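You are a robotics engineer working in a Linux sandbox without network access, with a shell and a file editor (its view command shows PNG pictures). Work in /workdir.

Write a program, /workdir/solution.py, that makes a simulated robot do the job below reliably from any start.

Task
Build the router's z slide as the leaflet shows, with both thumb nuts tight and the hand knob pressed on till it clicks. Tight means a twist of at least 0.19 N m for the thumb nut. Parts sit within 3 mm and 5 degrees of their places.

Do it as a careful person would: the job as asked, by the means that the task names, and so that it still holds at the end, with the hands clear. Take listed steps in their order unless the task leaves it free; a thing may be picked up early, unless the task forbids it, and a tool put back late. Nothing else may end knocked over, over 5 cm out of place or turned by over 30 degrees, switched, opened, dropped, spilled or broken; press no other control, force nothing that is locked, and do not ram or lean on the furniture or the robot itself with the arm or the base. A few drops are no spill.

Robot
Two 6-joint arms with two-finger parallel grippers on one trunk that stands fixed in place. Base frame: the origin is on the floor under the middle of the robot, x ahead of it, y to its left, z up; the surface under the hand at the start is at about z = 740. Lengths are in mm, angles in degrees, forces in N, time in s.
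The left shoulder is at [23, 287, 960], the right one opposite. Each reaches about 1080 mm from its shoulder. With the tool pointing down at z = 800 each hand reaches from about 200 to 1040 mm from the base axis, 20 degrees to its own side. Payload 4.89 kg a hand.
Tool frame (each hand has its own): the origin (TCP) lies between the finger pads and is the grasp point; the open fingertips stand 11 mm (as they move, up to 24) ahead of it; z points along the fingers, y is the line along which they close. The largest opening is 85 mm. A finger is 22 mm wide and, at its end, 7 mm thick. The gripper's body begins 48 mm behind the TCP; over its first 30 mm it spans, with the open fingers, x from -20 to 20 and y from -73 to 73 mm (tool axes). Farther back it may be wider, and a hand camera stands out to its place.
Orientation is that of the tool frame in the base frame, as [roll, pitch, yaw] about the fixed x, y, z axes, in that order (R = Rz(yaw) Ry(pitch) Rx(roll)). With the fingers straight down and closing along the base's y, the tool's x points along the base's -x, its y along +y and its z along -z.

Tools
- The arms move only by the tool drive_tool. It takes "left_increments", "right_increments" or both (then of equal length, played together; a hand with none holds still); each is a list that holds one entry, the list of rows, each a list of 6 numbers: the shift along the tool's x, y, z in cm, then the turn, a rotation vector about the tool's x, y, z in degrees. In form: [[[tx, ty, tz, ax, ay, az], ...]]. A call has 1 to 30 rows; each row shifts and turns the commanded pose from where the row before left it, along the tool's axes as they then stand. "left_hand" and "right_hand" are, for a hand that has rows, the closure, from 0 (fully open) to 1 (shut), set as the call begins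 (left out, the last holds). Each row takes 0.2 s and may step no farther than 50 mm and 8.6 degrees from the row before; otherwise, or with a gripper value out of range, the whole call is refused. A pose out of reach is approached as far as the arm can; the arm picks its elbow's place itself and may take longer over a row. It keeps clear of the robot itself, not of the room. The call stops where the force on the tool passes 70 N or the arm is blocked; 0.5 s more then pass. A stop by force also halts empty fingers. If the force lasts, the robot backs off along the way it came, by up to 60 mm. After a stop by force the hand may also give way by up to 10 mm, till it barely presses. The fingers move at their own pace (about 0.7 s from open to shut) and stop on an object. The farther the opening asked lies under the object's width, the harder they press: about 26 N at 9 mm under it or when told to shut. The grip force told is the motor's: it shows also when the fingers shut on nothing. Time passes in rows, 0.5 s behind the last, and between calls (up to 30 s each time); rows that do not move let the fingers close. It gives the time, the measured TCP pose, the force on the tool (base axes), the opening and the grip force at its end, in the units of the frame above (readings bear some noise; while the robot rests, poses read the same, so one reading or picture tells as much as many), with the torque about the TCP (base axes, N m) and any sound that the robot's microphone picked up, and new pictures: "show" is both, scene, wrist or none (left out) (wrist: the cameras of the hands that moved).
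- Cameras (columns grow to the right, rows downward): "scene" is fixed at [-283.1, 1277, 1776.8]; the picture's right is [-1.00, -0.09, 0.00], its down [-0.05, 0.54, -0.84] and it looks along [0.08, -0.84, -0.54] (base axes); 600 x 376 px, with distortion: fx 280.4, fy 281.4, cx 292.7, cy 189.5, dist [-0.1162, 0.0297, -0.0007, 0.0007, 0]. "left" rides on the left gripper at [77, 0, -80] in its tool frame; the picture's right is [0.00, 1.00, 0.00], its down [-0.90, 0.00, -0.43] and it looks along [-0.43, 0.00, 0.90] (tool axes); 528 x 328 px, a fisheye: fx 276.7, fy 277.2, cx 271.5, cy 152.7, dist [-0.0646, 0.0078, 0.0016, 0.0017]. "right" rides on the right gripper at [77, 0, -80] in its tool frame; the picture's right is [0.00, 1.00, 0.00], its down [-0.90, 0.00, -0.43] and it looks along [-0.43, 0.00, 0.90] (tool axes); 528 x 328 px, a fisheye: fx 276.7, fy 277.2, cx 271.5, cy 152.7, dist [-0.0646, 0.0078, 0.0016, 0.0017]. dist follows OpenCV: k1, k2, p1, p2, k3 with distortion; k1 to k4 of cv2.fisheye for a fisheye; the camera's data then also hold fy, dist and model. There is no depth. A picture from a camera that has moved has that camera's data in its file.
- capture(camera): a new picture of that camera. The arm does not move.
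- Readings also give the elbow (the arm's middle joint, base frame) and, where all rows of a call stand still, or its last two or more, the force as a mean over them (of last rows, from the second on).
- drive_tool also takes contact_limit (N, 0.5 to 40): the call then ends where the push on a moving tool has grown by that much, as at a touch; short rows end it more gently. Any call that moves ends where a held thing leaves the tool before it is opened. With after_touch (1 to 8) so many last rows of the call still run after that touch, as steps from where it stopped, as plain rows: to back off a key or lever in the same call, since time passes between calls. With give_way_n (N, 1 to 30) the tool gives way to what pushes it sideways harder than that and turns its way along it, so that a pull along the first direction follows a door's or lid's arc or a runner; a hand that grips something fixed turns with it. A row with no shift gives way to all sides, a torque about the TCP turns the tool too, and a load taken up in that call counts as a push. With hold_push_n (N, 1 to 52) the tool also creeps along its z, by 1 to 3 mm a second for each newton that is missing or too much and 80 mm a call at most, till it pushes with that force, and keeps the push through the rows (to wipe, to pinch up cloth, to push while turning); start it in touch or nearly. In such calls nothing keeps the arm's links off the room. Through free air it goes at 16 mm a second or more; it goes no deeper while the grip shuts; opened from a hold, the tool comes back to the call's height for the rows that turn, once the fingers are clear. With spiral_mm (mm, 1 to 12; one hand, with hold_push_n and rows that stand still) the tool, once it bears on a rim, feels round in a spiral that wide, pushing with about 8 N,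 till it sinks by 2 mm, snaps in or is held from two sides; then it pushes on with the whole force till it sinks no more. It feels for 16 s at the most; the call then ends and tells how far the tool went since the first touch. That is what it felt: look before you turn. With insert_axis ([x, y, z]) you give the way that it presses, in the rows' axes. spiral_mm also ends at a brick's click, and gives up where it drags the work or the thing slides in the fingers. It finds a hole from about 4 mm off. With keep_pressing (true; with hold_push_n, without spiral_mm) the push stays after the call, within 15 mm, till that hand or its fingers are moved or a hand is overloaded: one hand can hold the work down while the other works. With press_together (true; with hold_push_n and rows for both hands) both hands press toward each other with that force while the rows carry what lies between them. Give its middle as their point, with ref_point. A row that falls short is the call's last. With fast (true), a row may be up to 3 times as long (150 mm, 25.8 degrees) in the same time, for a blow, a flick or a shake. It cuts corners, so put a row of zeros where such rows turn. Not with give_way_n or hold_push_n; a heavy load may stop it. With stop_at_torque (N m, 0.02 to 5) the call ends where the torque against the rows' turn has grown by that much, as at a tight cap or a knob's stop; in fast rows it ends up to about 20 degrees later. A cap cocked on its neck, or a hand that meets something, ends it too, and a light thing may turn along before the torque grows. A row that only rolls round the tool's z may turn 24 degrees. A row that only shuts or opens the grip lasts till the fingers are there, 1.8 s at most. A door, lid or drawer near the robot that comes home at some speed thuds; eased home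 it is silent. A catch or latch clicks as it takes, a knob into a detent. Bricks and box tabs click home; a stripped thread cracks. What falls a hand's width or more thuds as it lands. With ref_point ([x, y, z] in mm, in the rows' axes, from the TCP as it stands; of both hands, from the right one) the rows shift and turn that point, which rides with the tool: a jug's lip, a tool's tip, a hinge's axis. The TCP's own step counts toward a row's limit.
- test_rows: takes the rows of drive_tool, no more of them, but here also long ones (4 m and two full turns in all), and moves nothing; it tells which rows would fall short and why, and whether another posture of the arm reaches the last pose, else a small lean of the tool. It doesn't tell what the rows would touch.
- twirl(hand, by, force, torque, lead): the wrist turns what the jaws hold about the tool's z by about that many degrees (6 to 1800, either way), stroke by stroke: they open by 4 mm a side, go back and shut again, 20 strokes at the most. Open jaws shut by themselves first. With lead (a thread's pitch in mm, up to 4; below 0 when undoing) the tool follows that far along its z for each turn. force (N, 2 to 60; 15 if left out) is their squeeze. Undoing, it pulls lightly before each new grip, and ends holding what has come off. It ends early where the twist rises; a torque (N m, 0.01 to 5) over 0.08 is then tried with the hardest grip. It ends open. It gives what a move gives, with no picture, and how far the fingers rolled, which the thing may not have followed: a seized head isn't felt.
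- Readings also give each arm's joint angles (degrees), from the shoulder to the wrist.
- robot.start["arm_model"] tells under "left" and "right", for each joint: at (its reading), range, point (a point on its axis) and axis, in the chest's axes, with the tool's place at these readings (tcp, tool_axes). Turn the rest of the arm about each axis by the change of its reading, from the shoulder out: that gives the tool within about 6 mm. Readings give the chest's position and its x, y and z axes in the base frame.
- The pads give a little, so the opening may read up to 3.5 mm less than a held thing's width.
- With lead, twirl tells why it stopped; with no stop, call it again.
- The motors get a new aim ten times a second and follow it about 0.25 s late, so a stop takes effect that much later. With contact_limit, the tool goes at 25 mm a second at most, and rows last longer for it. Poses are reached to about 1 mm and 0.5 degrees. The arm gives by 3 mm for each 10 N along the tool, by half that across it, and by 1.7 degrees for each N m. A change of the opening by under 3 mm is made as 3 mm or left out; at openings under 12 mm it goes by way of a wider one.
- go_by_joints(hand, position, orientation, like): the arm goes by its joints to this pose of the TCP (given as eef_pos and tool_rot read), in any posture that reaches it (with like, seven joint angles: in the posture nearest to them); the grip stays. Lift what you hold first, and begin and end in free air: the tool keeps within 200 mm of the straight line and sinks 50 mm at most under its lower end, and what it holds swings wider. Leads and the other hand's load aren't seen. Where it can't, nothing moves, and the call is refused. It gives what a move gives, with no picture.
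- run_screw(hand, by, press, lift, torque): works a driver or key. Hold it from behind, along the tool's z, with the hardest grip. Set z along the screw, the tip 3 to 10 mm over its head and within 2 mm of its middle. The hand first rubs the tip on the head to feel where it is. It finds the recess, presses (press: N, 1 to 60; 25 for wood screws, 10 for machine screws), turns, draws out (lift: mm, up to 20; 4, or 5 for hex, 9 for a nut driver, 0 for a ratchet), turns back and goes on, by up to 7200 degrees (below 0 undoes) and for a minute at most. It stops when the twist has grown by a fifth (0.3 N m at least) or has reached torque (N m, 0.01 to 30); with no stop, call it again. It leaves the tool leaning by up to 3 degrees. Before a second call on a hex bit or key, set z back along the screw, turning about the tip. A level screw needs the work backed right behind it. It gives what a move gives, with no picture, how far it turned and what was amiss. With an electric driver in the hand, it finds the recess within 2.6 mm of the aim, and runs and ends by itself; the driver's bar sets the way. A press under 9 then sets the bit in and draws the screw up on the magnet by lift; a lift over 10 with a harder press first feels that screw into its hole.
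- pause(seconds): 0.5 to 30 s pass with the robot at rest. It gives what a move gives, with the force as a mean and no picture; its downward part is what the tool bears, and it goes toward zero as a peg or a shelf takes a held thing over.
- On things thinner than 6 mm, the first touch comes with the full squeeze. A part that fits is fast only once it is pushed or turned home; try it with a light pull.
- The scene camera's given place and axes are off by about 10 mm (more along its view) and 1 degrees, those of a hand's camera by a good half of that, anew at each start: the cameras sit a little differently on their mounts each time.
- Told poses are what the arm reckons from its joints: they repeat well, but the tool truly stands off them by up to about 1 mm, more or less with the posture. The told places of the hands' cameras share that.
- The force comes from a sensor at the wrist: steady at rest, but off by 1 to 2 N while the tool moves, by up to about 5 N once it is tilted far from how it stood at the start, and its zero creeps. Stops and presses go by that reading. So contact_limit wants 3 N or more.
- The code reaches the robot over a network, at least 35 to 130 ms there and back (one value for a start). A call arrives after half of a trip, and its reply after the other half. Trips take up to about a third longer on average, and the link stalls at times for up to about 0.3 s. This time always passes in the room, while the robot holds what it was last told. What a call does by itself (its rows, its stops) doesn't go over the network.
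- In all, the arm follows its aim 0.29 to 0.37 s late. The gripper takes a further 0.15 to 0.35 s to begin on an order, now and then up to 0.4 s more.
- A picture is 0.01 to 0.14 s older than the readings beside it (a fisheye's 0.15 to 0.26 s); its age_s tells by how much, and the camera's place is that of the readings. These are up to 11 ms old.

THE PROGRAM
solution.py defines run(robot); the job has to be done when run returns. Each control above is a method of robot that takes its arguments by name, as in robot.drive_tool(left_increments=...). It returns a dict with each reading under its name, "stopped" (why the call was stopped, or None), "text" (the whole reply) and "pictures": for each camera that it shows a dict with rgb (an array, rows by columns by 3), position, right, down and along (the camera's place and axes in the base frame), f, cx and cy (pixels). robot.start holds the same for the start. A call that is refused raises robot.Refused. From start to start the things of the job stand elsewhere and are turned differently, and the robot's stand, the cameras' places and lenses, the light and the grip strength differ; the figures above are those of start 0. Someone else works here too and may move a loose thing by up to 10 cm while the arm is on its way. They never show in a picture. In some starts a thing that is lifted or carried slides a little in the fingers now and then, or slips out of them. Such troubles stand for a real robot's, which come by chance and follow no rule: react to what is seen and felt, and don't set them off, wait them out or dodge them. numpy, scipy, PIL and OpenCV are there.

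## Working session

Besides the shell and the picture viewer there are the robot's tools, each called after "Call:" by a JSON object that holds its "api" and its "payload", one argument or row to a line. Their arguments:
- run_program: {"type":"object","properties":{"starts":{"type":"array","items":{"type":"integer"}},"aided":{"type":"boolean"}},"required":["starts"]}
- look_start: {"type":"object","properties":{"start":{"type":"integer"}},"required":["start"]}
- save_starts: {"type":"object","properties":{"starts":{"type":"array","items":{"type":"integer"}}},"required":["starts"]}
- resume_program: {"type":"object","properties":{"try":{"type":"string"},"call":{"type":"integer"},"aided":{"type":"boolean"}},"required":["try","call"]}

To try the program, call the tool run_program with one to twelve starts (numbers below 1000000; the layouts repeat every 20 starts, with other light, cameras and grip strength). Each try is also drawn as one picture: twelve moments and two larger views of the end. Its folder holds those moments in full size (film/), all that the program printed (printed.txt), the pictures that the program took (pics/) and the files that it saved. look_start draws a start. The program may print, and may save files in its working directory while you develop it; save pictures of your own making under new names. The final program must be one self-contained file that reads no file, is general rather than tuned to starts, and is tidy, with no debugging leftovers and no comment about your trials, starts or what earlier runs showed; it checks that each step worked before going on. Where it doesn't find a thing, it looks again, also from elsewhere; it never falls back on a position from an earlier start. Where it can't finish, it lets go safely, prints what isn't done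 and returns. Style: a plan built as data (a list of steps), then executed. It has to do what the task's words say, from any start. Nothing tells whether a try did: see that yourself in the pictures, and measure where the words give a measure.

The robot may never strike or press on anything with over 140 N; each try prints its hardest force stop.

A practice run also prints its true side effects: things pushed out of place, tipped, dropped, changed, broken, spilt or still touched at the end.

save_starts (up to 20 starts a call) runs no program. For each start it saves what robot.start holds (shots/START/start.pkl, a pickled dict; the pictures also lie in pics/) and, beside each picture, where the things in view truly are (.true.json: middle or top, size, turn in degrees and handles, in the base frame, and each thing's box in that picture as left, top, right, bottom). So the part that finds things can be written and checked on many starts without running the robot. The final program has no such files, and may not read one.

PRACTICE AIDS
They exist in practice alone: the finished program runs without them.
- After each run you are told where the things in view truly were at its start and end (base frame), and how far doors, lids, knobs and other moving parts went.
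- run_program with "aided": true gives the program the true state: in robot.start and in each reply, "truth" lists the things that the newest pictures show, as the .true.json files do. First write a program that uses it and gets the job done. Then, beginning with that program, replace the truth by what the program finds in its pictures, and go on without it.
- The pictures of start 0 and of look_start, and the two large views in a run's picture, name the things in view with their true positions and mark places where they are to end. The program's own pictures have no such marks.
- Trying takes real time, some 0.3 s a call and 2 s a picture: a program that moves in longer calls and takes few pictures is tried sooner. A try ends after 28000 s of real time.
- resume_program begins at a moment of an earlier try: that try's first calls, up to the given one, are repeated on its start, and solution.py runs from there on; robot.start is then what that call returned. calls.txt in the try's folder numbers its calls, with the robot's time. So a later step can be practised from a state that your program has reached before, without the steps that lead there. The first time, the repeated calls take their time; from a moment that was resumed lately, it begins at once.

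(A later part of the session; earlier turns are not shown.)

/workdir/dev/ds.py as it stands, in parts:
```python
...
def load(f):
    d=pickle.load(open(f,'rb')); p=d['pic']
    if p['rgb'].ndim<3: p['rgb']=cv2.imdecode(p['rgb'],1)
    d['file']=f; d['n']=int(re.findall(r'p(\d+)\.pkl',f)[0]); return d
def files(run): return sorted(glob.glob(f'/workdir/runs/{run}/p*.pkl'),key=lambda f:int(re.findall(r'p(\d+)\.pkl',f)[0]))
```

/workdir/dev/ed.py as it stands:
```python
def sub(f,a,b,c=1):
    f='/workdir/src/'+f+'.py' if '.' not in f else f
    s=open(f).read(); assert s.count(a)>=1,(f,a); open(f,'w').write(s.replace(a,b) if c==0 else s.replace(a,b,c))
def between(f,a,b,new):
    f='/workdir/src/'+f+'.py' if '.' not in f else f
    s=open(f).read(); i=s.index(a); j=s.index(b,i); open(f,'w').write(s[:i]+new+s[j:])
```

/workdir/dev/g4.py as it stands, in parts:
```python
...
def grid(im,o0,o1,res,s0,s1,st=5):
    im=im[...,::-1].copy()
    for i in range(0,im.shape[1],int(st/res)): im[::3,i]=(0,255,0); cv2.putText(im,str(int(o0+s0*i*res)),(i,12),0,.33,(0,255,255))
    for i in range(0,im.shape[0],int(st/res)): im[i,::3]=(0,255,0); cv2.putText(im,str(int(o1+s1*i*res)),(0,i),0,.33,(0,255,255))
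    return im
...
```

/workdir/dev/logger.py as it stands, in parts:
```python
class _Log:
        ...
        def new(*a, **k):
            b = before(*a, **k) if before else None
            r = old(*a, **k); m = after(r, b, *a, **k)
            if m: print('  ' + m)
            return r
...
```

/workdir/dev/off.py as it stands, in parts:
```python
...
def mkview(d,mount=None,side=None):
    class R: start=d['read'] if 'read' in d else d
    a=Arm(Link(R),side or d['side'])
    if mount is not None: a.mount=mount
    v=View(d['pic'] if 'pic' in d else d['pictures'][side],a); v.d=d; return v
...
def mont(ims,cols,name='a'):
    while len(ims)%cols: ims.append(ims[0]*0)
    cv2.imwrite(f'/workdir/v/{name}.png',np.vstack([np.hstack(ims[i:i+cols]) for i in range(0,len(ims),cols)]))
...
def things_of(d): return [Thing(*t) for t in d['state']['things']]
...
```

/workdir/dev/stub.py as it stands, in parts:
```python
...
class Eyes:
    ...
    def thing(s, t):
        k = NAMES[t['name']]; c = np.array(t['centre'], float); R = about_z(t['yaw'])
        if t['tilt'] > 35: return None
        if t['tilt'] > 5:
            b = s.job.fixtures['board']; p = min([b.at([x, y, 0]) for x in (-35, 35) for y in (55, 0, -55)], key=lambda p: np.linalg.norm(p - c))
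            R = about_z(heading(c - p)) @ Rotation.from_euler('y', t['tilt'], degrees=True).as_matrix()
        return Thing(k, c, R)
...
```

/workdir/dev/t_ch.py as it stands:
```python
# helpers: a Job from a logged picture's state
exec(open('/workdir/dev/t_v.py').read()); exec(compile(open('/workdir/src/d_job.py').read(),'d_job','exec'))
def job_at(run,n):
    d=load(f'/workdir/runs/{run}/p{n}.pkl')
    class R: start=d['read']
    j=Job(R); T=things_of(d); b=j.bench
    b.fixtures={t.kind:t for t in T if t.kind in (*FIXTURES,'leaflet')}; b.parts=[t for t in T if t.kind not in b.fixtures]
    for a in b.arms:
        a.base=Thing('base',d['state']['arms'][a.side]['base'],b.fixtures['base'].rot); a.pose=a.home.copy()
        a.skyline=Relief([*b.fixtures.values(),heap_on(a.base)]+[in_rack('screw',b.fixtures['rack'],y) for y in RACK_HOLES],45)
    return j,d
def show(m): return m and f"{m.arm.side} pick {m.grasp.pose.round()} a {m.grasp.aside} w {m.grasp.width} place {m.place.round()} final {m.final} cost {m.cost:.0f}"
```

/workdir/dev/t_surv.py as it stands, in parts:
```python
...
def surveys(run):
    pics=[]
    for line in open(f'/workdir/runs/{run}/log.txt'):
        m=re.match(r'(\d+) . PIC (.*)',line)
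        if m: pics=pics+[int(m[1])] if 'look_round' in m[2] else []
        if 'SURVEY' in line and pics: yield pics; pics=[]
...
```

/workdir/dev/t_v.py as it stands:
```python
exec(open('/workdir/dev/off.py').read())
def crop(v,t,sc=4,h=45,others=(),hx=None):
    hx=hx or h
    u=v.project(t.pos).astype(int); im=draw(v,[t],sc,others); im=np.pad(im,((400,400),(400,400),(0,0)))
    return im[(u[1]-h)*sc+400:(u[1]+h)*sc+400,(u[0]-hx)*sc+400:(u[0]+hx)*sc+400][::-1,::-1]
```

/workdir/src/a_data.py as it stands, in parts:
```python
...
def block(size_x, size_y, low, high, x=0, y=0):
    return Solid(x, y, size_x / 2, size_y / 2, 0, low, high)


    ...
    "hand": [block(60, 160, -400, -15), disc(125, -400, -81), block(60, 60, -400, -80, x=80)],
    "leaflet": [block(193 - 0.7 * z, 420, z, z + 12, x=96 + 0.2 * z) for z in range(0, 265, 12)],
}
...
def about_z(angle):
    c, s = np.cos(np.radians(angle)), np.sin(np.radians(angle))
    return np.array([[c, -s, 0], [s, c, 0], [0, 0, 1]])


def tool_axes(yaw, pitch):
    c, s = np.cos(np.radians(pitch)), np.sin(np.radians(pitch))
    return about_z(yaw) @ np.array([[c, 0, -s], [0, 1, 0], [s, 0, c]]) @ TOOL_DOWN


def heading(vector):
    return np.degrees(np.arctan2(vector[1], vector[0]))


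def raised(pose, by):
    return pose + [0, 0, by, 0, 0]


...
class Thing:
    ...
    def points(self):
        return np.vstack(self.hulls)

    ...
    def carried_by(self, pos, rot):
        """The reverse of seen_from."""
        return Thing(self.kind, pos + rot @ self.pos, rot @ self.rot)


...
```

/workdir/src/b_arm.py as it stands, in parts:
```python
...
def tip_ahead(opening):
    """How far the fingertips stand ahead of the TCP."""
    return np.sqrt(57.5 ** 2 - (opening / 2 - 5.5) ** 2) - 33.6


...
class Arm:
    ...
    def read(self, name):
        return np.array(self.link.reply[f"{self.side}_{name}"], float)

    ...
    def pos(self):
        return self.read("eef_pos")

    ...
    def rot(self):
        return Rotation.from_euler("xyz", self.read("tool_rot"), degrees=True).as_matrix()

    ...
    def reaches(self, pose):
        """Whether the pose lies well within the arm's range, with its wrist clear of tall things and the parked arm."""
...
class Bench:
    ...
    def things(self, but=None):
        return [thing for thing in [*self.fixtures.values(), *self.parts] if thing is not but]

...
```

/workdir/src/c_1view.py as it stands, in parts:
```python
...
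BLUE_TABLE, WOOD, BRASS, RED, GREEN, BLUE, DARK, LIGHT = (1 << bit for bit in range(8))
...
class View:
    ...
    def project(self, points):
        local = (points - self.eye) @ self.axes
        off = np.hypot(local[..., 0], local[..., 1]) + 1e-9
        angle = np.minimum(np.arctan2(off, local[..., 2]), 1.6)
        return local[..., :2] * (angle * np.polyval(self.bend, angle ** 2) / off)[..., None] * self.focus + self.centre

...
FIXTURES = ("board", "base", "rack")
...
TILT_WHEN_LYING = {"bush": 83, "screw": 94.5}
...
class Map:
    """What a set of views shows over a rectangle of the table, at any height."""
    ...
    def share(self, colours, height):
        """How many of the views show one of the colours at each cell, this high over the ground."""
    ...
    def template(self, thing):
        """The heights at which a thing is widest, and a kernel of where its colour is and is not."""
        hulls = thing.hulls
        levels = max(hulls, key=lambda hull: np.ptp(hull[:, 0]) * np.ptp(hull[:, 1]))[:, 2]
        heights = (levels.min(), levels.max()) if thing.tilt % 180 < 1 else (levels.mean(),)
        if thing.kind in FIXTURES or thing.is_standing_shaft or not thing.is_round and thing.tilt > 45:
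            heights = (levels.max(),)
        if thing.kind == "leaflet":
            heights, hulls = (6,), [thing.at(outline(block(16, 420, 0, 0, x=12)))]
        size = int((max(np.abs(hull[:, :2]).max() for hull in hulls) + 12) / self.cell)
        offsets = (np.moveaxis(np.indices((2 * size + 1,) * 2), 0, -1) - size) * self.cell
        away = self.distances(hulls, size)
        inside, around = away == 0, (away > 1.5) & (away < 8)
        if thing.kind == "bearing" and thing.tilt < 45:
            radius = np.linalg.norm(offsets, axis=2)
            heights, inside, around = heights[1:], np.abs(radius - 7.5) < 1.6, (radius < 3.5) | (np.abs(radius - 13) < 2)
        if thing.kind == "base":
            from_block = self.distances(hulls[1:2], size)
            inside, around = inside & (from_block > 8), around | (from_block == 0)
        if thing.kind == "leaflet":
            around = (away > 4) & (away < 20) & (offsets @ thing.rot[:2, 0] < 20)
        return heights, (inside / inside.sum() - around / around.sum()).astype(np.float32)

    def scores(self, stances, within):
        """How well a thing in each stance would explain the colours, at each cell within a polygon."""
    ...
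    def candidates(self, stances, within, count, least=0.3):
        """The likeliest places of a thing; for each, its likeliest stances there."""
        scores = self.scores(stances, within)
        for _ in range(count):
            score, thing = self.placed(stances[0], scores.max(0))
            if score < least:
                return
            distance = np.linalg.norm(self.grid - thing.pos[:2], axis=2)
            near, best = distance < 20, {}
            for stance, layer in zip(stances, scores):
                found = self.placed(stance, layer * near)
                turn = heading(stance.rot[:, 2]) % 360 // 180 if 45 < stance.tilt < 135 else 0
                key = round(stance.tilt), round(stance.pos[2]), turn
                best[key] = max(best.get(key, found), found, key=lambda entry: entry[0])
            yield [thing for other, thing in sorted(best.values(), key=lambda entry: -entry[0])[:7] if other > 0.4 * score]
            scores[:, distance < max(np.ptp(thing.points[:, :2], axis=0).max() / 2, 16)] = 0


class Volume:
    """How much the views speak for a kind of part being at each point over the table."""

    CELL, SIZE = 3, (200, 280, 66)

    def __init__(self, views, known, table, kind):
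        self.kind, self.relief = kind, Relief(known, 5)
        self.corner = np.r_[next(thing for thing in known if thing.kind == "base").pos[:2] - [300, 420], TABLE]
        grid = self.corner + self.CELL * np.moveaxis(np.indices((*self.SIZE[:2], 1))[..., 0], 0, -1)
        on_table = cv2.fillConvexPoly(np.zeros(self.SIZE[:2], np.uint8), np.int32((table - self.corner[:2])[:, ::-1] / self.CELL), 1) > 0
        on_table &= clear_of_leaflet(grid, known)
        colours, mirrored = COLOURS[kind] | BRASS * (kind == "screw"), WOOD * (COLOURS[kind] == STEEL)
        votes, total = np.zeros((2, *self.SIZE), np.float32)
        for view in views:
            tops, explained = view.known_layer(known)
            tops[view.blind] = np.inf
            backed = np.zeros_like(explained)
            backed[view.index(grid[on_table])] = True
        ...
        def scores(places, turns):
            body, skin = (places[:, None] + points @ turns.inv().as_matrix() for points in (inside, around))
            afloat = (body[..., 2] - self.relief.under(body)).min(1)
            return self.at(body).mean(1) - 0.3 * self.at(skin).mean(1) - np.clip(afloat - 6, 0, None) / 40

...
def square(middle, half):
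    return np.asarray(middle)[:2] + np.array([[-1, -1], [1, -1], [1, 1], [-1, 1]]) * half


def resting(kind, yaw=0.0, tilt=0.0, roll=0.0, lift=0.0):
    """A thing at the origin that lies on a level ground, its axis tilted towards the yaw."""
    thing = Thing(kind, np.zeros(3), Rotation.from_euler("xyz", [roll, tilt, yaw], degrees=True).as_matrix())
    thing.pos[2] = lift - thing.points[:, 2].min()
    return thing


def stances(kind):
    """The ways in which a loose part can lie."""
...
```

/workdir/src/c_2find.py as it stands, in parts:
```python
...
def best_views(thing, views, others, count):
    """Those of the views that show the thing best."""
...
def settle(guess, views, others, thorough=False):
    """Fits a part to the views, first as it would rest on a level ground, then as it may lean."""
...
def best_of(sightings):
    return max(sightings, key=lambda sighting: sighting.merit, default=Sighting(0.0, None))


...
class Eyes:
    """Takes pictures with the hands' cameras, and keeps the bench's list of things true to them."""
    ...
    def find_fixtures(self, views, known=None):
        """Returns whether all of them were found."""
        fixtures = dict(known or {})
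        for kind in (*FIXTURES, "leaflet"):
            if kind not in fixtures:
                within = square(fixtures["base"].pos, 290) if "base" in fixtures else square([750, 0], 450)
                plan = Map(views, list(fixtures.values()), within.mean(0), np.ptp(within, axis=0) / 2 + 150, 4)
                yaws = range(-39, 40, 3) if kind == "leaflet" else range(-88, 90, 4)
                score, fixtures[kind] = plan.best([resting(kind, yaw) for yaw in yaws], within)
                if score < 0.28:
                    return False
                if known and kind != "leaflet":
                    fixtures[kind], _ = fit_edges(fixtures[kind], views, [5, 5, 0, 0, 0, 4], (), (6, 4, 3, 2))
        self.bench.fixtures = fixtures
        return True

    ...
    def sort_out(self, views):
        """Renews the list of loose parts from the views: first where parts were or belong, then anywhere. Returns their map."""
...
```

```bash
cd /workdir; sed -n 1,268p src/c_1view.py | grep -v '^$' | sed -n 1,175p
```

```text
# ---------------------------------------------------------------- pictures
BLUE_TABLE, WOOD, BRASS, RED, GREEN, BLUE, DARK, LIGHT = (1 << bit for bit in range(8))
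STEEL = DARK | LIGHT
COLOURS = {"bearing": RED, "rod": STEEL, "buffer": DARK, "carriage": GREEN, "bush": BRASS | WOOD, "screw": STEEL,
           "bridge": STEEL, "nut": RED, "spacer": BLUE, "knob": STEEL,
           "base": WOOD, "rack": WOOD, "board": WOOD, "leaflet": LIGHT}
# Where only a piece of a thing has the colour that gives it away.
TELLTALES = {"bearing": (RED, [disc(20, -3.5, 3.5)]), "screw": (BRASS, SHAPES["screw"][1:]), "nut": (RED, SHAPES["nut"][1:])}
# Circles that show on the top (high) and the underside (low) of a thing.
MARKS = {
    "bearing": [disc(diameter, -3.5, 3.5) for diameter in (8.6, 12, 18)],
    "buffer": [disc(11, -5, 5)],
    "carriage": [disc(diameter, -14, 14, x) for diameter, x in ((16.5, -34), (11, 0), (16.5, 34))],
    "bush": [disc(10.8, -17.5, 17.5)],
    "bridge": [disc(diameter, -7, 7, side * x) for diameter, x in ((10.8, 34), (7.3, 62)) for side in (-1, 1)],
    "nut": [disc(6.5, -7.5, 7.5)],
    "spacer": [disc(9, -5, 5)],
    "knob": [disc(25, None, 10), disc(8, -10, None)],
    "base": [disc(23.5, None, 34), disc(11.2, None, 34, y=-34), disc(11.2, None, 34, y=34)],
}
def tints(rgb):
    """Brightness, redness and blueness, on a scale on which shadows and gleams change only the first."""
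    logs = np.log(cv2.GaussianBlur(rgb, (0, 0), 0.8) + 6)
    return logs[..., 1], logs[..., 0] - logs[..., 1], logs[..., 2] - logs[..., 1]
def colour_classes(rgb):
    """Sorts the pixels by how their colour differs from that of the blue table."""
    light, red, blue = tints(rgb)
    bluish = (blue - red > 0.12) & (np.abs(blue + red + 0.05) < 0.12) & (light > np.log(45))
    if bluish.sum() < 500:
        return np.zeros(light.shape, np.uint8)
    bluish &= blue - red > np.percentile((blue - red)[bluish], 85) - 0.08
    light, red, blue = (channel - np.median(channel[bluish]) for channel in (light, red, blue))
    tests = [(red + blue > 0.18) & (red > 0.3), (blue - red > 0.3) & (blue > 0.08), (red + blue < -0.16) & (red < 0.04),
             blue < -0.63, blue < -0.27, (red - blue > 0.12) & (light < -0.5) | (light < -1.1), red - blue > 0.15]
    return np.select(tests, [RED, BLUE, GREEN, BRASS, WOOD, DARK, LIGHT], BLUE_TABLE).astype(np.uint8)
class View:
    """A picture from a hand's fisheye camera."""
    def __init__(self, picture, arm):
        self.arm, self.tool, self.opening = arm, (arm.pos, arm.rot), arm.opening
        self.rgb = np.asarray(picture["rgb"], np.float32)
        self.focus = np.array([picture["f"], picture["fy"]])
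        self.centre = np.array([picture["cx"], picture["cy"]])
        self.bend = np.r_[np.asarray(picture["dist"])[3::-1], 1]
        axes = np.array([picture["right"], picture["down"], picture["along"]], float).T
        self.told = np.array(picture["position"], float), Rotation.from_matrix(axes).as_matrix()
        self.classes = colour_classes(self.rgb)
        light, red, blue = tints(self.rgb)
        self.matt = np.dstack([20 * light, 200 * (blue - red), 50 * (blue + red)])
        self.set_mount(arm.mount)
        self.find_blind_spots()
    def set_mount(self, mount):
        """Corrects the told place of the camera by a shift and a turn in its own axes."""
        pos, rot = self.told
        self.mount = mount
        self.eye = pos + rot @ mount[:3]
        self.axes = rot @ Rotation.from_rotvec(mount[3:], degrees=True).as_matrix()
    def project(self, points):
        local = (points - self.eye) @ self.axes
        off = np.hypot(local[..., 0], local[..., 1]) + 1e-9
        angle = np.minimum(np.arctan2(off, local[..., 2]), 1.6)
        return local[..., :2] * (angle * np.polyval(self.bend, angle ** 2) / off)[..., None] * self.focus + self.centre
    def paint(self, image, points, value, grow):
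        corners = cv2.convexHull(np.round(self.project(points) * 16).astype(np.int32))
        cv2.fillConvexPoly(image, corners, value, shift=4)
        cv2.polylines(image, [corners], True, value, 2 * grow, shift=4)
    def find_blind_spots(self):
        """Marks where the picture shows the fingers or the lens's rim."""
        rows, columns = np.indices(self.rgb.shape[:2])
        blind = (np.hypot(columns - self.centre[0], rows - self.centre[1]) > 265).astype(np.uint8)
        cloud, tip = hand_cloud(self.opening), tip_ahead(self.opening)
        for side, (front, back) in product((-1, 1), ((tip + 1, tip - 36), (tip - 33, -49))):
            piece = cloud[(cloud[:, 1] * side > self.opening / 2 - 1) & (cloud[:, 2] < front) & (cloud[:, 2] > back)]
            self.paint(blind, self.tool[0] + piece @ self.tool[1].T, 1, 1)
        blind[0] = blind[-14:] = blind[:, [0, -1]] = 1
        self.blind = blind > 0
    def index(self, points):
        pixels = np.clip(np.round(self.project(points)), 0, np.array(self.rgb.shape[1::-1]) - 1).astype(int)
        return pixels[..., 1], pixels[..., 0]
    def known_layer(self, things):
        """For each pixel: how high the known thing is that covers it, and whether that explains its colour."""
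        tops = np.zeros(self.classes.shape, np.float32)
        allowed = np.zeros_like(self.classes)
        for thing in things:
            for number, hull in enumerate(thing.hulls):
                cover = np.zeros_like(allowed)
                self.paint(cover, hull, 1, 1)
                np.maximum(tops, cover * hull[:, 2].max(), out=tops)
                light = number == 0 and thing.kind in FIXTURES or thing.kind == "base" or thing.is_standing_shaft
                steel = LIGHT if thing.kind == "bearing" and thing.fitted else STEEL
                allowed |= cover * np.uint8(WOOD | LIGHT if light else steel | COLOURS[thing.kind])
        return tops, (self.classes & allowed) > 0
    def find_edges(self, points, tangents, reach, gleams):
        """Finds the expected edges. Those of a gleaming thing are told by their tint, where that is clear."""
        found, normals, strength = self.search(self.rgb, points, tangents, reach)
        if gleams:
            by_tint, _, clearness = self.search(self.matt, points, tangents, reach)
            clear = clearness > 0.9
            found[clear], strength[clear] = by_tint[clear], np.maximum(strength, clearness)[clear]
        return found, normals, strength
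    def search(self, image, points, tangents, reach):
        """Looks across each expected edge for the change of colour. Returns pixels, normals and strengths."""
        pixels = self.project(points)
        along = self.project(points + 0.1 * tangents) - pixels
        along /= np.linalg.norm(along, axis=1, keepdims=True) + 1e-9
        normals = along[:, ::-1] * [-1, 1]
        offsets = np.arange(-reach - 1, reach + 1.01, 0.25)
        profile = 0
        for beside in (-1, 0, 1):
            grid = ((pixels + beside * along)[:, None] + offsets[:, None] * normals[:, None]).astype(np.float32)
            profile = profile + cv2.remap(image, grid[..., 0], grid[..., 1], cv2.INTER_CUBIC) / 3
        slope = 4 * np.linalg.norm(ndimage.gaussian_filter1d(profile, 2, axis=1, order=1, mode="nearest"), axis=2)
        before, peak, after = slope[:, 3:-5], slope[:, 4:-4], slope[:, 5:-3]
        worth = np.where((peak >= before) & (peak >= after), peak, 0) * np.exp(-(offsets[4:-4] / reach) ** 2)
        best = np.arange(len(points)), worth.argmax(1)
        bump = np.clip(0.5 * (before - after)[best] / ((before - 2 * peak + after)[best] - 1e-6), -1, 1)
        found = pixels + (offsets[4:-4][best[1]] + 0.25 * bump)[:, None] * normals
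        return found, normals, np.clip((peak[best] - 2) / 8, 0, 1) * (worth[best] > 0)
# ---------------------------------------------------------------- fitting shapes to edges
def edge_lines(solid, eye):
    """Points and tangents along those edges of a solid that are turned to the eye."""
    eye = eye - [solid.x, solid.y, 0]
    if solid.radius:
        count = int(10 + 2 * solid.radius)
        angles = np.arange(count) * 2 * np.pi / count
        normals = np.c_[np.cos(angles), np.sin(angles)]
        ring = solid.radius * normals
    else:
        ring, normals = [], []
        for normal in np.array([[1, 0], [-1, 0], [0, 1], [0, -1]]):
            half = np.array([solid.half_x, solid.half_y])
            length = half @ np.abs(normal[::-1]) - 4
            for share in np.linspace(-1, 1, int(length / 3) + 2):
                ring.append(normal * half + share * length * normal[::-1])
                normals.append(normal)
        ring, normals = np.array(ring), np.array(normals)
    facing = ((eye[:2] - ring) * normals).sum(1) / np.linalg.norm(eye)
    lines = []
    for z, side in ((solid.high, 1), (solid.low, -1)):
        if z is not None:
            seen = (facing > 0.12) | (side * (eye[2] - z) > 0)
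            lines.append(np.c_[ring, np.full(len(ring), z), -normals[:, 1], normals[:, 0], 0 * facing][seen])
    distance = np.hypot(*eye[:2])
    if solid.radius and None not in solid and distance > max(1.5 * solid.radius, 0.15 * abs(eye[2])):
        heights = np.linspace(solid.low, solid.high, int((solid.high - solid.low) / 4) + 3)[1:-1]
        for side in (-1, 1):
            x, y = solid.radius * about_z(heading(eye) + side * np.degrees(np.arccos(solid.radius / distance)))[:2, 0]
            lines.append([[x, y, z, 0, 0, 1] for z in heights])
    return np.vstack(lines + [np.zeros((0, 6))]) + [solid.x, solid.y, 0, 0, 0, 0]
def hidden(points, eye, things):
    """Which of the points lie behind one of the things."""
    ways = (eye - points) / np.linalg.norm(eye - points, axis=1, keepdims=True)
    samples = points[:, None] + np.r_[1.5:8:1.5, 9:150:4][:, None] * ways[:, None]
    low, high = samples.min((0, 1)), samples.max((0, 1))
    covered = np.zeros(len(points), bool)
    for thing in things:
        local = (samples - thing.pos) @ thing.rot
        for solid, hull in zip(SHAPES[thing.kind], thing.hulls):
            if (hull.max(0) > low).all() and (hull.min(0) < high).all():
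                covered |= (depth_in(solid, local) > 0.25).any(1)
    return covered
def visible_edges(thing, view, others):
    """The edges of the thing that the view shows: points and tangents in the thing's frame."""
    eye = (view.eye - thing.pos) @ thing.rot
    lines = [edge_lines(solid, eye) for solid in SHAPES[thing.kind]]
    for mark in MARKS.get(thing.kind, []):
        face = mark._replace(low=None) if eye[2] > 0 else mark._replace(high=None)
        if abs(eye[2]) > thing.half_height + 0.2 * np.linalg.norm(eye) * (thing.kind != "base"):
            lines.append(edge_lines(face, eye))
    lines = np.vstack(lines)
    points = thing.at(lines[:, :3])
    lines = lines[~view.blind[view.index(points)] & ~hidden(points, view.eye, [thing, *others])]
    return lines[:, :3], lines[:, 3:]
def fit_edges(thing, views, leeway, others=(), reaches=(4, 3, 2, 1.5), axes=np.eye(3), calibrate=False):
    """Moves the thing till its edges lie on those in the views. Returns it and how well it fits (0 to 1).
    leeway tells by how much it may be off: three shifts and three turns in the given axes.
```

```bash
cd /workdir/dev; cat > /tmp/t2.py <<'E'
exec(open('/workdir/dev/t_ch.py').read())
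j,d=job_at('042_start100',70); b=j.bench; leaf=b.fixtures['leaflet']; print(leaf.pos)
for pitch,a in product((8,16,24,32),b.arms):
    yaw=heading(leaf.rot[:,0])
    at=lambda x: np.r_[leaf.at([x,-30.5,2+11*np.sin(np.radians(pitch))])-tip_ahead(0)*tool_axes(yaw,pitch)[:,2],yaw,pitch]
    print(pitch,a.side,at(-5),a.reaches(at(-5)),a.reaches(raised(at(-5),40)))
print(b.arms[1].reaches(np.array([950,51.6,790,8.3,32])))
E
OMP_NUM_THREADS=1 python3 /tmp/t2.py; tail -12 ../runs/042_start100/log.txt | grep -o "the right forearm.*" | head -2
```

```text
[981.93 104.25 740.  ]
8 left [978.51  72.83 766.94   9.     8.  ] False False
8 right [978.51  72.83 766.94   9.     8.  ] False False
16 left [975.33  72.32 767.75   9.    16.  ] False False
16 right [975.33  72.32 767.75   9.    16.  ] False False
24 left [972.27  71.84 768.07   9.    24.  ] False True
24 right [972.27  71.84 768.07   9.    24.  ] False False
32 left [969.39  71.38 767.87   9.    32.  ] False False
32 right [969.39  71.38 767.87   9.    32.  ] False False
False
the right forearm leant on something,up to 73 N hardest press of base,trunk or arm so far: 71 N stops so far: 1 stopped in row 21 (right hand): the arm was blocked (forearm on something outside); the commanded pose is now the measured one
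```

```bash
cd /workdir/dev; cat t_surv.py | head -40; cat > t_leaf2.py <<'E'
exec(open('/workdir/dev/t_ch.py').read())
import inspect
def calib_views(run):
    D=[]
    for f in files(run):
        d=pickle.load(open(f,'rb'))
        n=int(re.findall(r'p(\d+)\.pkl',f)[0])
        if 'calibrate' in d['by']: D.append(n)
        elif D: break
    A={}
    for f in files(run):
        d=pickle.load(open(f,'rb'))
        if 'get_bearings' not in d['by']: A.setdefault(d['side'],d['state']['mount'])
        if len(A)==2: break
    V=[]
    for k in D:
        d=load(f'/workdir/runs/{run}/p{k}.pkl'); V.append(mkview(d,A[d['side']]))
    return V,n
def true_leaf(run):
    for f in files(run):
        d=pickle.load(open(f,'rb'))
        for t in d['truth'] or []:
            if t['name']=='slide leaflet':
                R=about_z(t['yaw']+90); return np.array(t['centre'])-96.5*R[:,0],R
if __name__=='__main__':
  for run in sys.argv[1:]:
    T=true_leaf(run)
    if not T: print(run,'no truth'); continue
    V,n=calib_views(run); j,d=job_at(run,n); old=j.bench.fixtures['leaflet']
    j.eyes.find_fixtures(V,{'base':j.bench.fixtures['base']}); new=j.bench.fixtures['leaflet']
    e=lambda l:[float(((l.at([0,y,0])-T[0])@T[1])[0].round(1)) for y in(-150,0,150)]
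    print(run,'old',e(old),'new',e(new),'y',((new.pos-T[0])@T[1])[1].round(),flush=True)
E
cd ..; PYTHONPATH=dev python3 - <<'E'
from ed import *
sub('c_1view','heights, hulls = (6,), [thing.at','heights, hulls = (0,), [thing.at')
E
cd dev; export OMP_NUM_THREADS=1; (python3 t_leaf2.py 037_start10{0..9} > /tmp/a.txt &  python3 t_leaf2.py 038_start11{0..9} > /tmp/b.txt; wait); cat /tmp/a.txt /tmp/b.txt
```

```text
# replays surveys of runs
exec(open('/workdir/dev/t_v.py').read())
import os,resource
def surveys(run):
    pics=[]
    for line in open(f'/workdir/runs/{run}/log.txt'):
        m=re.match(r'(\d+) . PIC (.*)',line)
        if m: pics=pics+[int(m[1])] if 'look_round' in m[2] else []
        if 'SURVEY' in line and pics: yield pics; pics=[]
def resurvey(run,pics,after=None):
    d=load(f'/workdir/runs/{run}/p{pics[-1]}.pkl'); first='calibrate' in d['by']
    nxt=[f for f in files(run) if int(re.findall(r'p(\d+)\.pkl',f)[0])>pics[-1]]
    D=[load(f'/workdir/runs/{run}/p{n}.pkl') for n in pics]
    M={}
    if first:
        for f in nxt[:60]:
            e=load(f); M.setdefault(e['side'],e['state']['mount'])
            if len(M)==2: break
    V=[mkview(e,M.get(e['side'],e['state']['mount'])) for e in D]
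    T=things_of(load(nxt[0]) if first else d)
    class B(Bench):
        def __init__(s): s.fixtures={t.kind:t for t in T if t.kind in (*FIXTURES,'leaflet')}; s.parts=[] if first else [t for t in T if t.kind not in s.fixtures]
    e=Eyes(B()); e.sort_out(V)
    TR={(t['name'],tuple(t['centre'])):t for v in V for t in v.d['truth'] or []}
    return e,V,list(TR.values())
def report(e,TR):
    s=''
    for p in e.bench.loose_parts:
        x,er=nearest(TR,p)
        if np.linalg.norm(er)>6 or x and min(abs(p.tilt-x['tilt']),abs(180-p.tilt-x['tilt']))>30: s+=f" {p.kind}{p.pos.round().astype(int).tolist()}T{p.tilt:.0f}/{x and x['tilt']} e{np.linalg.norm(er):.0f}"
    return f"{len(e.bench.parts)} parts; wrong:{s}; doubt "+' '.join(f"{p.kind}{p.pos.round().astype(int).tolist()}".replace(' ','') for p in e.doubtful if e.missing(p.kind))
if __name__=='__main__':
    for run in sys.argv[1:]:
        S=list(surveys(run)); k=os.environ.get('N')
        for pics in ([S[int(i)] for i in k.split()] if k else S):
            t0=time.time(); e,V,TR=resurvey(run,pics)
            print(run,pics[-1],report(e,TR),f'{time.time()-t0:.0f}s',resource.getrusage(0).ru_maxrss//1000,'MB',flush=True)
037_start100 old [-12.6, -7.3, -2.1] new [2.4, -0.2, -2.9] y 1.0
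037_start101 old [-8.1, -5.5, -2.8] new [-3.4, -0.8, 1.8] y 4.0
037_start102 old [-10.6, -8.0, -5.4] new [-2.6, 0.0, 2.6] y 0.0
037_start103 old [-10.6, -5.3, -0.1] new [-3.4, 1.9, 7.1] y 12.0
037_start104 old [-4.4, -4.4, -4.4] new [-0.2, -0.2, -0.2] y -0.0
037_start105 old [-11.0, -8.4, -5.8] new [-3.1, -0.4, 2.2] y 4.0
037_start106 old [-9.5, -6.9, -4.3] new [-1.5, 1.1, 3.7] y 1.0
037_start107 old [-6.1, -6.1, -6.1] new [1.7, 1.7, 1.7] y -3.0
037_start108 old [-3.6, -6.2, -8.9] new [4.3, 1.7, -0.9] y -3.0
037_start109 old [-9.0, -6.4, -3.8] new [-1.0, 1.6, 4.2] y -0.0
038_start110 old [-8.4, -5.8, -3.2] new [-3.4, -0.7, 1.9] y -4.0
038_start111 old [-9.5, -6.9, -4.3] new [-1.6, 1.0, 3.7] y 4.0
038_start112 old [-6.1, -6.1, -6.1] new [1.9, 1.9, 1.9] y -2.0
038_start113 old [-9.9, -7.3, -4.7] new [-2.0, 0.6, 3.3] y 2.0
038_start114 old [-7.0, -4.4, -1.8] new [-1.3, 1.3, 3.9] y 3.0
038_start115 old [-1.4, -4.1, -6.7] new [3.4, 0.8, -1.8] y -5.0
038_start116 old [-8.1, -5.5, -2.9] new [-0.1, 2.5, 5.1] y 1.0
038_start117 old [-9.5, -4.2, 1.0] new [-5.4, -0.2, 5.1] y 2.0
038_start118 old [-5.4, -5.4, -5.4] new [2.3, 2.3, 2.3] y -4.0
038_start119 old [-6.3, -8.9, -11.5] new [1.6, -1.0, -3.7] y -4.0
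```

```bash
cd /workdir; PYTHONPATH=dev python3 - <<'E'
from ed import *
sub('c_2find','yaws = range(-39, 40, 3) if','yaws = range(-39, 40) if')
sub('a_data','block(193 - 0.7 * z, 420, z, z + 12, x=96 + 0.2 * z)','block(193 - 0.6 * z, 420, z, z + 12, x=96 + 0.2 * z)')
E
cd dev; export OMP_NUM_THREADS=1; (time python3 t_leaf2.py 037_start10{0..9}) > /tmp/a.txt 2>&1 &
cat > t_leaf3.py <<'E'
exec(open('/workdir/dev/t_leaf2.py').read().split("if __name__")[0]); exec(open('/workdir/dev/t_surv.py').read().split("if __name__")[0].split('\n',2)[2])
def relook(run,pics,leaf):
    d=load(f'/workdir/runs/{run}/p{pics[-1]}.pkl'); V=[lv(run,n) for n in pics]; T=things_of(d)
    class B(Bench):
        def __init__(s): s.fixtures={t.kind:t for t in T if t.kind in FIXTURES}; s.fixtures['leaflet']=leaf; s.parts=[t for t in T if t.kind not in s.fixtures]
    e=Eyes(B()); plan=e.sort_out(V); return e,V,plan
if __name__=='__main__':
  for run in sys.argv[1:]:
    V,n=calib_views(run); j,d=job_at(run,n); j.eyes.find_fixtures(V,{'base':j.bench.fixtures['base']}); leaf=j.bench.fixtures['leaflet']; print(run,leaf.pos,heading(leaf.rot[:,0]))
    for pics in list(surveys(run))[1:7]:
        e,V,plan=relook(run,pics,leaf)
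        print(pics[0],len(pics),'rods',[(p.pos.round().tolist(),round(heading(p.rot[:,2]))) for p in e.bench.parts if p.kind=='rod' and p.tilt>20],'doubt',[(p.kind,p.pos.round().tolist()) for p in e.doubtful],flush=True)
E
python3 t_leaf3.py 042_start105 042_start102; wait; cat /tmp/a.txt
```

```text
042_start105 [944.26  84.02 740.  ] 7.0
78 8 rods [] doubt []
96 6 rods [] doubt [('rod', [890.0, 266.0, 801.0]), ('rod', [785.0, 221.0, 835.0])]
116 8 rods [] doubt [('rod', [793.0, 161.0, 809.0])]
134 6 rods [] doubt [('rod', [767.0, 269.0, 801.0])]
154 8 rods [] doubt [('rod', [788.0, 227.0, 835.0]), ('rod', [776.0, 236.0, 835.0])]
172 6 rods [] doubt [('rod', [791.0, 203.0, 835.0]), ('rod', [916.0, 256.0, 801.0]), ('rod', [882.0, 257.0, 801.0])]
042_start102 [878.45  51.36 740.  ] 1.0
79 8 rods [] doubt [('rod', [744.0, 159.0, 809.0])]
97 6 rods [] doubt [('rod', [744.0, 159.0, 809.0]), ('knob', [669.0, -390.0, 751.0])]
124 8 rods [] doubt []
142 6 rods [] doubt [('rod', [744.0, 160.0, 809.0]), ('rod', [716.0, 267.0, 801.0]), ('rod', [735.0, 180.0, 835.0])]
179 8 rods [] doubt [('rod', [745.0, 158.0, 809.0])]
197 6 rods [] doubt [('rod', [743.0, 157.0, 809.0]), ('rod', [741.0, 204.0, 835.0]), ('rod', [817.0, 270.0, 801.0])]
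037_start100 old [-12.6, -7.3, -2.1] new [-0.2, -0.2, -0.2] y 1.0
037_start101 old [-8.1, -5.5, -2.8] new [1.0, 1.0, 1.0] y -8.0
037_start102 old [-10.6, -8.0, -5.4] new [-0.0, -0.0, -0.0] y -4.0
037_start103 old [-10.6, -5.3, -0.1] new [-1.9, 0.7, 3.3] y -4.0
037_start104 old [-4.4, -4.4, -4.4] new [-0.2, -0.2, -0.2] y -0.0
037_start105 old [-11.0, -8.4, -5.8] new [-0.4, -0.4, -0.4] y 4.0
037_start106 old [-9.5, -6.9, -4.3] new [1.1, 1.1, 1.1] y 1.0
037_start107 old [-6.1, -6.1, -6.1] new [-0.7, 1.9, 4.5] y 1.0
037_start108 old [-3.6, -6.2, -8.9] new [1.2, 1.2, 1.2] y 1.0
037_start109 old [-9.0, -6.4, -3.8] new [-1.0, 1.6, 4.2] y -0.0

real	0m30.132s
user	0m20.903s
sys	0m0.520s
```

```bash
cd /workdir/dev; cat > /tmp/t3.py <<'E'
exec(open('/workdir/dev/t_leaf3.py').read().split("if __name__=='__main__':\n  for run")[0])
def lying(kind,pos,h): return Thing(kind,np.array(pos,float),about_z(h)@np.array([[0,0,1],[0,1,0],[-1,0,0.]]))
ims=[]
for run,lp,ly,rp in (('042_start105',[951.4,80.6,740],8,[949,64,745]),('042_start102',[883.5,56.3,740],1,[879,30,745])):
    leaf=Thing('leaflet',np.array(lp,float),about_z(ly)); rod=lying('rod',rp,90+ly)
    for pics in list(surveys(run))[1:5]:
        e,V,plan=relook(run,pics,leaf)
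        print(pics[0],len(pics),'rods',[(p.pos.round().tolist(),round(heading(p.rot[:,2]))) for p in e.bench.parts if p.kind=='rod' and p.tilt>20],'doubt',[(p.kind,p.pos.round().tolist()) for p in e.doubtful if p.tilt>20],flush=True)
        others=[t for t in e.bench.things() if np.linalg.norm(t.pos-rod.pos)>20]
        plan=Map(plan.views,others,np.array(lp[:2]),(60,200),2); sc=plan.scores(stances('rod'),square(rod.pos,20)).max()
        print('   score',sc,'merit',settle(rod,V,others).merit,'no leaf',settle(rod,V,[t for t in others if t is not leaf]).merit,
          'false',[round(settle(lying('rod',leaf.at([x,120,5]),90+ly),V,[t for t in others if t is not leaf]).merit,2) for x in(-4,0,4)])
    v=best_views(rod,V,others,2)
    ims+=[crop(w,rod,3,60,others,80) for w in v]+[cv2.resize(PAL[v[1].classes],None,fx=1,fy=1)]; u=v[1].project(rod.pos).astype(int)
    ims[-1]=cv2.resize(np.pad(ims[-1],((100,100),(100,100),(0,0)))[u[1]+40:u[1]+160,u[0]+20:u[0]+180][::-1,::-1],None,fx=3,fy=3,interpolation=0)
mont(ims,3)
E
OMP_NUM_THREADS=1 python3 /tmp/t3.py
```

```text
78 8 rods [] doubt []
   score 0.37828586 merit 0.7081284462249244 no leaf 0.7081284462249244 false [np.float64(0.0), np.float64(0.54), np.float64(0.53)]
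96 6 rods [] doubt []
   score 0.39426422 merit 0.7229039463634134 no leaf 0.7229039463634134 false [np.float64(0.04), np.float64(0.59), np.float64(0.6)]
116 8 rods [] doubt []
   score 0.39390117 merit 0.6370925754658234 no leaf 0.6370925754658234 false [np.float64(0.02), np.float64(0.58), np.float64(0.58)]
134 6 rods [] doubt []
   score 0.38052657 merit 0.6297096397602284 no leaf 0.6297096397602284 false [np.float64(0.04), np.float64(0.67), np.float64(0.66)]
79 8 rods [] doubt []
   score 0.0027323985 merit 0.6041963386780037 no leaf 0.6060301932083316 false [np.float64(0.14), np.float64(0.54), np.float64(0.54)]
97 6 rods [] doubt []
   score 0.007895739 merit 0.6655250629496068 no leaf 0.6661944331701737 false [np.float64(0.12), np.float64(0.57), np.float64(0.57)]
124 8 rods [] doubt []
   score 0.005796816 merit 0.7340505627480035 no leaf 0.735469277330766 false [np.float64(0.2), np.float64(0.6), np.float64(0.59)]
142 6 rods [] doubt []
   score 0.0077451146 merit 0.6366784050248714 no leaf 0.6378422173320267 false [np.float64(0.05), np.float64(0.59), np.float64(0.59)]
```

View /workdir/v/a.png

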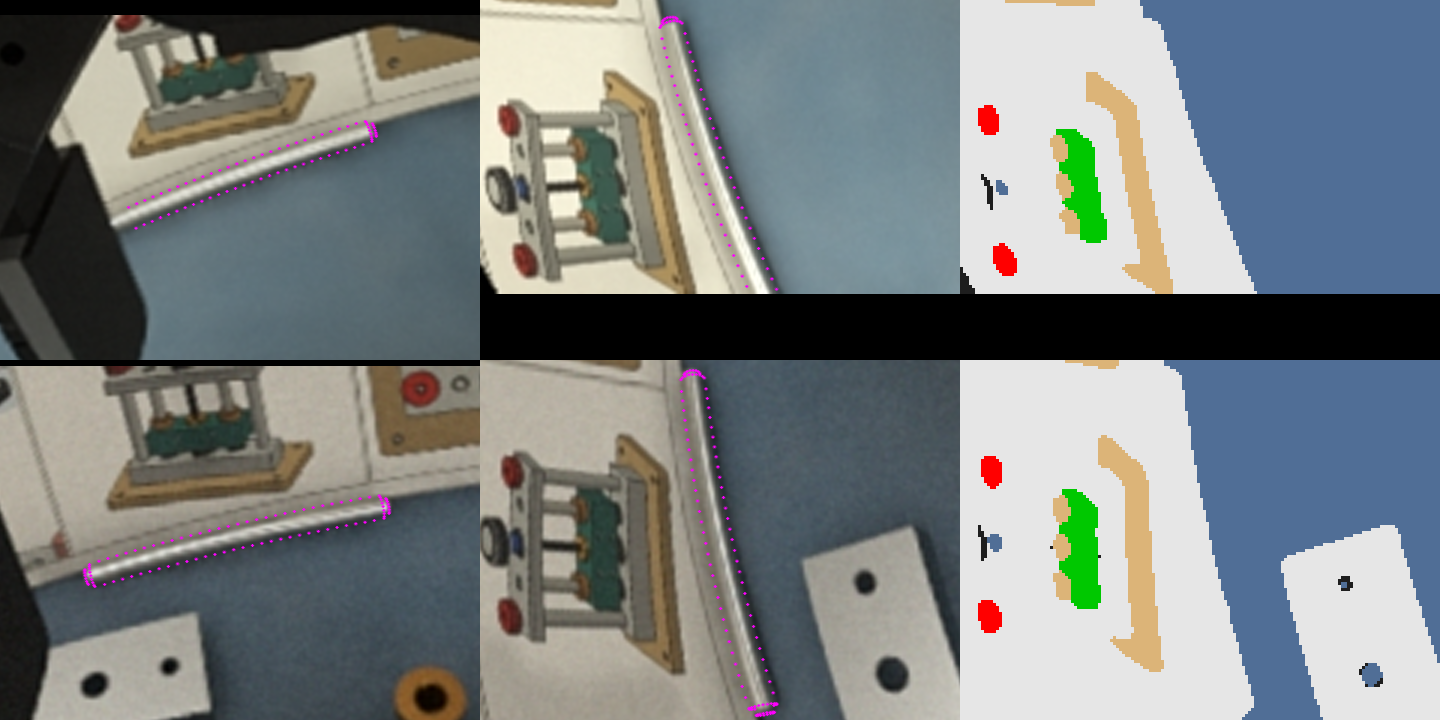

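```bash
cd /workdir; grep -n -A16 "^def resting\|^def stances" src/c_1view.py; grep -n -A14 "^def colour_match" src/c_1view.py; tail -32 src/c_1view.py | head -14
```

```text
480:def resting(kind, yaw=0.0, tilt=0.0, roll=0.0, lift=0.0):
481-    """A thing at the origin that lies on a level ground, its axis tilted towards the yaw."""
482-    thing = Thing(kind, np.zeros(3), Rotation.from_euler("xyz", [roll, tilt, yaw], degrees=True).as_matrix())
483-    thing.pos[2] = lift - thing.points[:, 2].min()
484-    return thing
485-
486-
487:def stances(kind):
488-    """The ways in which a loose part can lie."""
489-    if kind in ("carriage", "bridge"):
490-        ways = [(0, 0), (0, 90)] + [(90, 0)] * (kind == "carriage")
491-        return [resting(kind, yaw, tilt, roll) for tilt, roll in ways for yaw in range(0, 180, 6)]
492-    lying = [resting(kind, yaw, TILT_WHEN_LYING.get(kind, 90))
493-             for yaw in range(0, 180 if kind in SYMMETRIC else 360, 5 if kind in SHAFTS else 30)]
494-    if kind in SHAFTS:
495-        return lying
496-    if kind == "bearing":
497-        return [resting(kind, lift=lift) for lift in (0, 4, 8)] + lying
498-    return [resting(kind)] + [resting(kind, 0, 180)] * (kind not in SYMMETRIC) + lying
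244:def colour_match(thing, views, others=()):
245-    """The share of the thing that has its colour in the views. Upright steel faces mirror what is under them.
246-
247-    The brass of the screw is so thin that some of it always blurs into other colours.
248-    """
249-    colours, solids = TELLTALES.get(thing.kind, (COLOURS[thing.kind], SHAPES[thing.kind]))
250-    if thing.kind == "rod" and thing.is_standing_shaft:
251-        is_on_table = thing.points[:, 2].min() < TABLE + 4
252-        colours, solids = (STEEL, [disc(8, 59, 61)]) if is_on_table else (STEEL | WOOD, solids)
253-    points = np.vstack([outline(grown(solid, -solid.radius / 4 or -4, -0.3 - (solid.high - solid.low) / 50)) for solid in solids])
254-    if thing.kind == "bridge":
255-        heights = thing.at(points)[:, 2]
256-        points = points[heights > heights.max() - 9]
257-    hits = []
258-    for view in views:
                found[-1].rot = top_up(found[-1])
        return found


def top_up(part):
    """The part's axes. Of two like ends, the one that is higher or nearer to the robot counts as its top."""
    return part.rot * [1, -1, -1] if part.kind in SYMMETRIC and part.rot[2, 2] < 0.5 * part.rot[0, 2] else part.rot


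def square(middle, half):
    return np.asarray(middle)[:2] + np.array([[-1, -1], [1, -1], [1, 1], [-1, 1]]) * half


def resting(kind, yaw=0.0, tilt=0.0, roll=0.0, lift=0.0):
```

```bash
cd /workdir; PYTHONPATH=dev python3 - <<'E'
from ed import *
sub('c_1view','block(16, 420, 0, 0, x=12)','block(16, 420, 0, 0, x=14)')
sub('c_1view','''            scores[:, distance < max(np.ptp(thing.points[:, :2], axis=0).max() / 2, 16)] = 0
''','''            scores[:, distance < max(np.ptp(thing.points[:, :2], axis=0).max() / 2, 16)] = 0

    def bulge(self, kind, leaflet):
        """Guesses at a shaft that has rolled against the leaflet, where it shows only as a bulge of the white foot."""
        across, along = np.mgrid[-26:10:0.5, -208:209]
        cells = (leaflet.at(np.dstack([across, along, 0 * along]))[..., :2] - self.grid[0, 0]) / self.cell
        blue = ndimage.map_coordinates(self.share(BLUE_TABLE, 4), np.moveaxis(cells, -1, 0), order=1) > 0.5
        foot = np.where(blue[:8].all(0), 0.5 * blue.sum(0) - 26, np.nan)
        best, guesses = 2, []
        for at in range(85, len(foot) - 85, 2):
            before, body, after = (foot[at + first:at + last] for first, last in ((-85, -68), (-58, 58), (68, 85)))
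            if all(np.isfinite(piece).mean() > 0.6 for piece in (before, body, after)):
                depth = min(np.nanmean(before), np.nanmean(after)) - np.nanmean(body)
                if depth > best:
                    middle, best = leaflet.at([np.nanmedian(body) + 5, along[0, at], 0]), depth
                    lying = (resting(kind, heading(leaflet.rot[:, 1]) + turn, TILT_WHEN_LYING.get(kind, 90)) for turn in (0, 180))
                    guesses = [stance.carried_by(middle, np.eye(3)) for stance in lying]
        self.dbg = best, foot
        return guesses
''')
E
cd dev; cat > /tmp/t3.py <<'E'
exec(open('/workdir/dev/t_leaf3.py').read().split("if __name__=='__main__':\n  for run")[0])
for run,lp,ly,rp in (('042_start105',[951.4,80.6,740],8,[949,64,745]),('042_start102',[883.5,56.3,740],1,[879,30,745])):
    for k,pics in enumerate(list(surveys(run))[1:7]):
        leaf=Thing('leaflet',np.array(lp,float)-[(0,2,5)[k//2],0,0],about_z(ly+(0,1,-1)[k//2]))
        d=load(f'/workdir/runs/{run}/p{pics[-1]}.pkl'); V=[lv(run,n) for n in pics]; T=[t for t in things_of(d) if t.kind!='leaflet']+[leaf]
        plan=Map(V,T,T[0].at([20,0,0])[:2],(320,450),2); G=plan.bulge('rod',leaf)
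        s=G and best_of(settle(g,V,T) for g in G)
        print(pics[0],len(pics),round(plan.dbg[0],1),G and (G[0].pos-rp,round(s.merit,2),s.thing.pos-rp)); print('   ',' '.join(f'{v:.0f}' for v in plan.dbg[1][::10]))
E
OMP_NUM_THREADS=1 python3 /tmp/t3.py
```

```text
78 8 6.1 (array([-0.03,  5.15,  0.  ]), np.float64(0.7), array([0.99, 1.07, 0.01]))
    -1 -4 -4 -2 -3 -3 -2 -2 -2 -3 -3 -2 -2 -6 -10 -10 -10 -9 -8 -10 -9 -8 -8 -8 -9 -8 -3 -2 -2 -2 -2 -4 -4 -3 -2 -0 0 -1 -2 0 -1 -2
96 6 4.2 (array([-7.3 , 10.19,  0.  ]), np.float64(0.55), array([-1.2 , 10.84,  0.01]))
    -2 -6 -4 -4 -4 -4 -6 -6 -6 -6 -7 -8 -10 -11 -12 -14 -15 -14 -16 -16 -18 -18 -16 -16 -16 -14 -13 -12 -12 -11 -12 -8 -8 -5 -6 -3 -3 -2 -4 -4 -4 -4
116 8 5.0 (array([ 0.1 , -0.66,  0.  ]), np.float64(0.72), array([-1.58,  1.27,  3.16]))
    -4 -4 -5 -4 -2 -3 -3 -4 -3 -2 -3 -4 -2 -4 -8 -8 -8 -8 -8 -7 -6 -8 -8 -6 -6 -4 0 -0 1 1 0 2 2 2 2 2 4 4 5 4 4 6
134 6 3.2 (array([-10.36,   7.81,   0.  ]), np.float64(0.02), array([-12.7 ,   6.86,  -0.01]))
    -4 -6 -4 -4 -4 -2 -4 -5 -5 -8 -8 -10 -12 -16 -15 -14 -16 -16 -17 -17 -19 -18 -18 -17 -18 -16 -16 -14 -13 -14 -12 -10 -9 -7 -6 -4 -0 2 1 2 4 4
154 8 4.0 (array([-1.49, 15.73,  0.  ]), np.float64(0.55), array([-0.64, 12.39,  0.01]))
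    6 6 6 5 6 6 4 4 3 2 4 3 4 -0 -3 -2 -4 -4 -4 -5 -5 -6 -4 -5 -5 -4 -3 0 2 0 2 1 2 2 1 2 2 1 2 1 2 2
172 6 3.5 (array([-12.9 ,  12.31,   0.  ]), np.float64(0.0), array([-13.31,  11.19,  -0.  ]))
    6 6 4 5 2 2 -1 -3 -4 -8 -8 -9 -10 -11 -14 -14 -15 -16 -16 -16 -16 -17 -18 -16 -15 -14 -13 -14 -14 -11 -10 -8 -8 -4 -3 -2 -2 0 -0 0 -1 0
79 8 5.2 (array([0.4 , 3.22, 0.  ]), np.float64(0.6), array([ 0.75, -0.33, -0.  ]))
    -0 0 -1 -0 -1 -1 -1 -0 -2 -2 -2 -4 -6 -9 -9 -9 -9 -10 -10 -10 -10 -10 -10 -10 -10 -4 -4 -4 -2 -2 -2 -2 -2 -2 -3 -2 -3 -3 -3 -4 -4 -4
97 6 3.4 (array([-4.38, 19.14,  0.  ]), np.float64(0.34), array([-1.49, 18.3 ,  0.01]))
    -0 -2 -2 -2 -4 -2 -4 -4 -4 -8 -8 -8 -10 -12 -13 -13 -14 -14 -14 -14 -14 -14 -15 -14 -14 -12 -12 -12 -10 -8 -8 -6 -6 -6 -6 -6 -6 -4 -4 -6 -4 -2
124 8 6.5 (array([0.37, 1.21, 0.  ]), np.float64(0.75), array([-0.81,  0.52,  2.62]))
    -1 -2 -2 -2 -2 -2 -2 -1 -2 -2 -1 -2 -5 -8 -8 -8 -8 -8 -7 -8 -8 -8 -8 -8 -8 -0 0 0 -1 1 0 0 1 1 2 1 2 2 2 2 2 2
142 6 3.3 (array([-7.04, 12.96,  0.  ]), np.float64(0.03), array([-11.43,  17.47,   0.01]))
    -2 -2 -2 -2 -3 -4 -5 -5 -6 -6 -8 -10 -12 -12 -14 -14 -16 -15 -15 -16 -16 -16 -16 -15 -15 -14 -12 -12 -12 -15 -10 -10 -8 -6 -6 -2 -2 1 0 2 2 2
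179 8 5.3 (array([0. , 7.3, 0. ]), np.float64(0.69), array([0.8 , 2.27, 0.01]))
    9 7 7 7 5 5 3 5 4 3 5 3 0 -3 -3 -4 -3 -4 -4 -4 -5 -5 -5 -6 -4 0 1 1 0 1 -1 0 -0 1 -0 -1 -1 -1 -1 -2 -2 -1
197 6 3.5 (array([-8.5, 17.3,  0. ]), np.float64(0.0), array([-11.22,  19.34,  -0.  ]))
    7 6 5 5 4 1 0 -3 -4 -6 -8 -8 -10 -11 -11 -13 -13 -13 -15 -15 -14 -16 -13 -13 -13 -13 -13 -11 -11 -9 nan nan nan nan nan nan -2 -1 -1 -2 -2 -4
```

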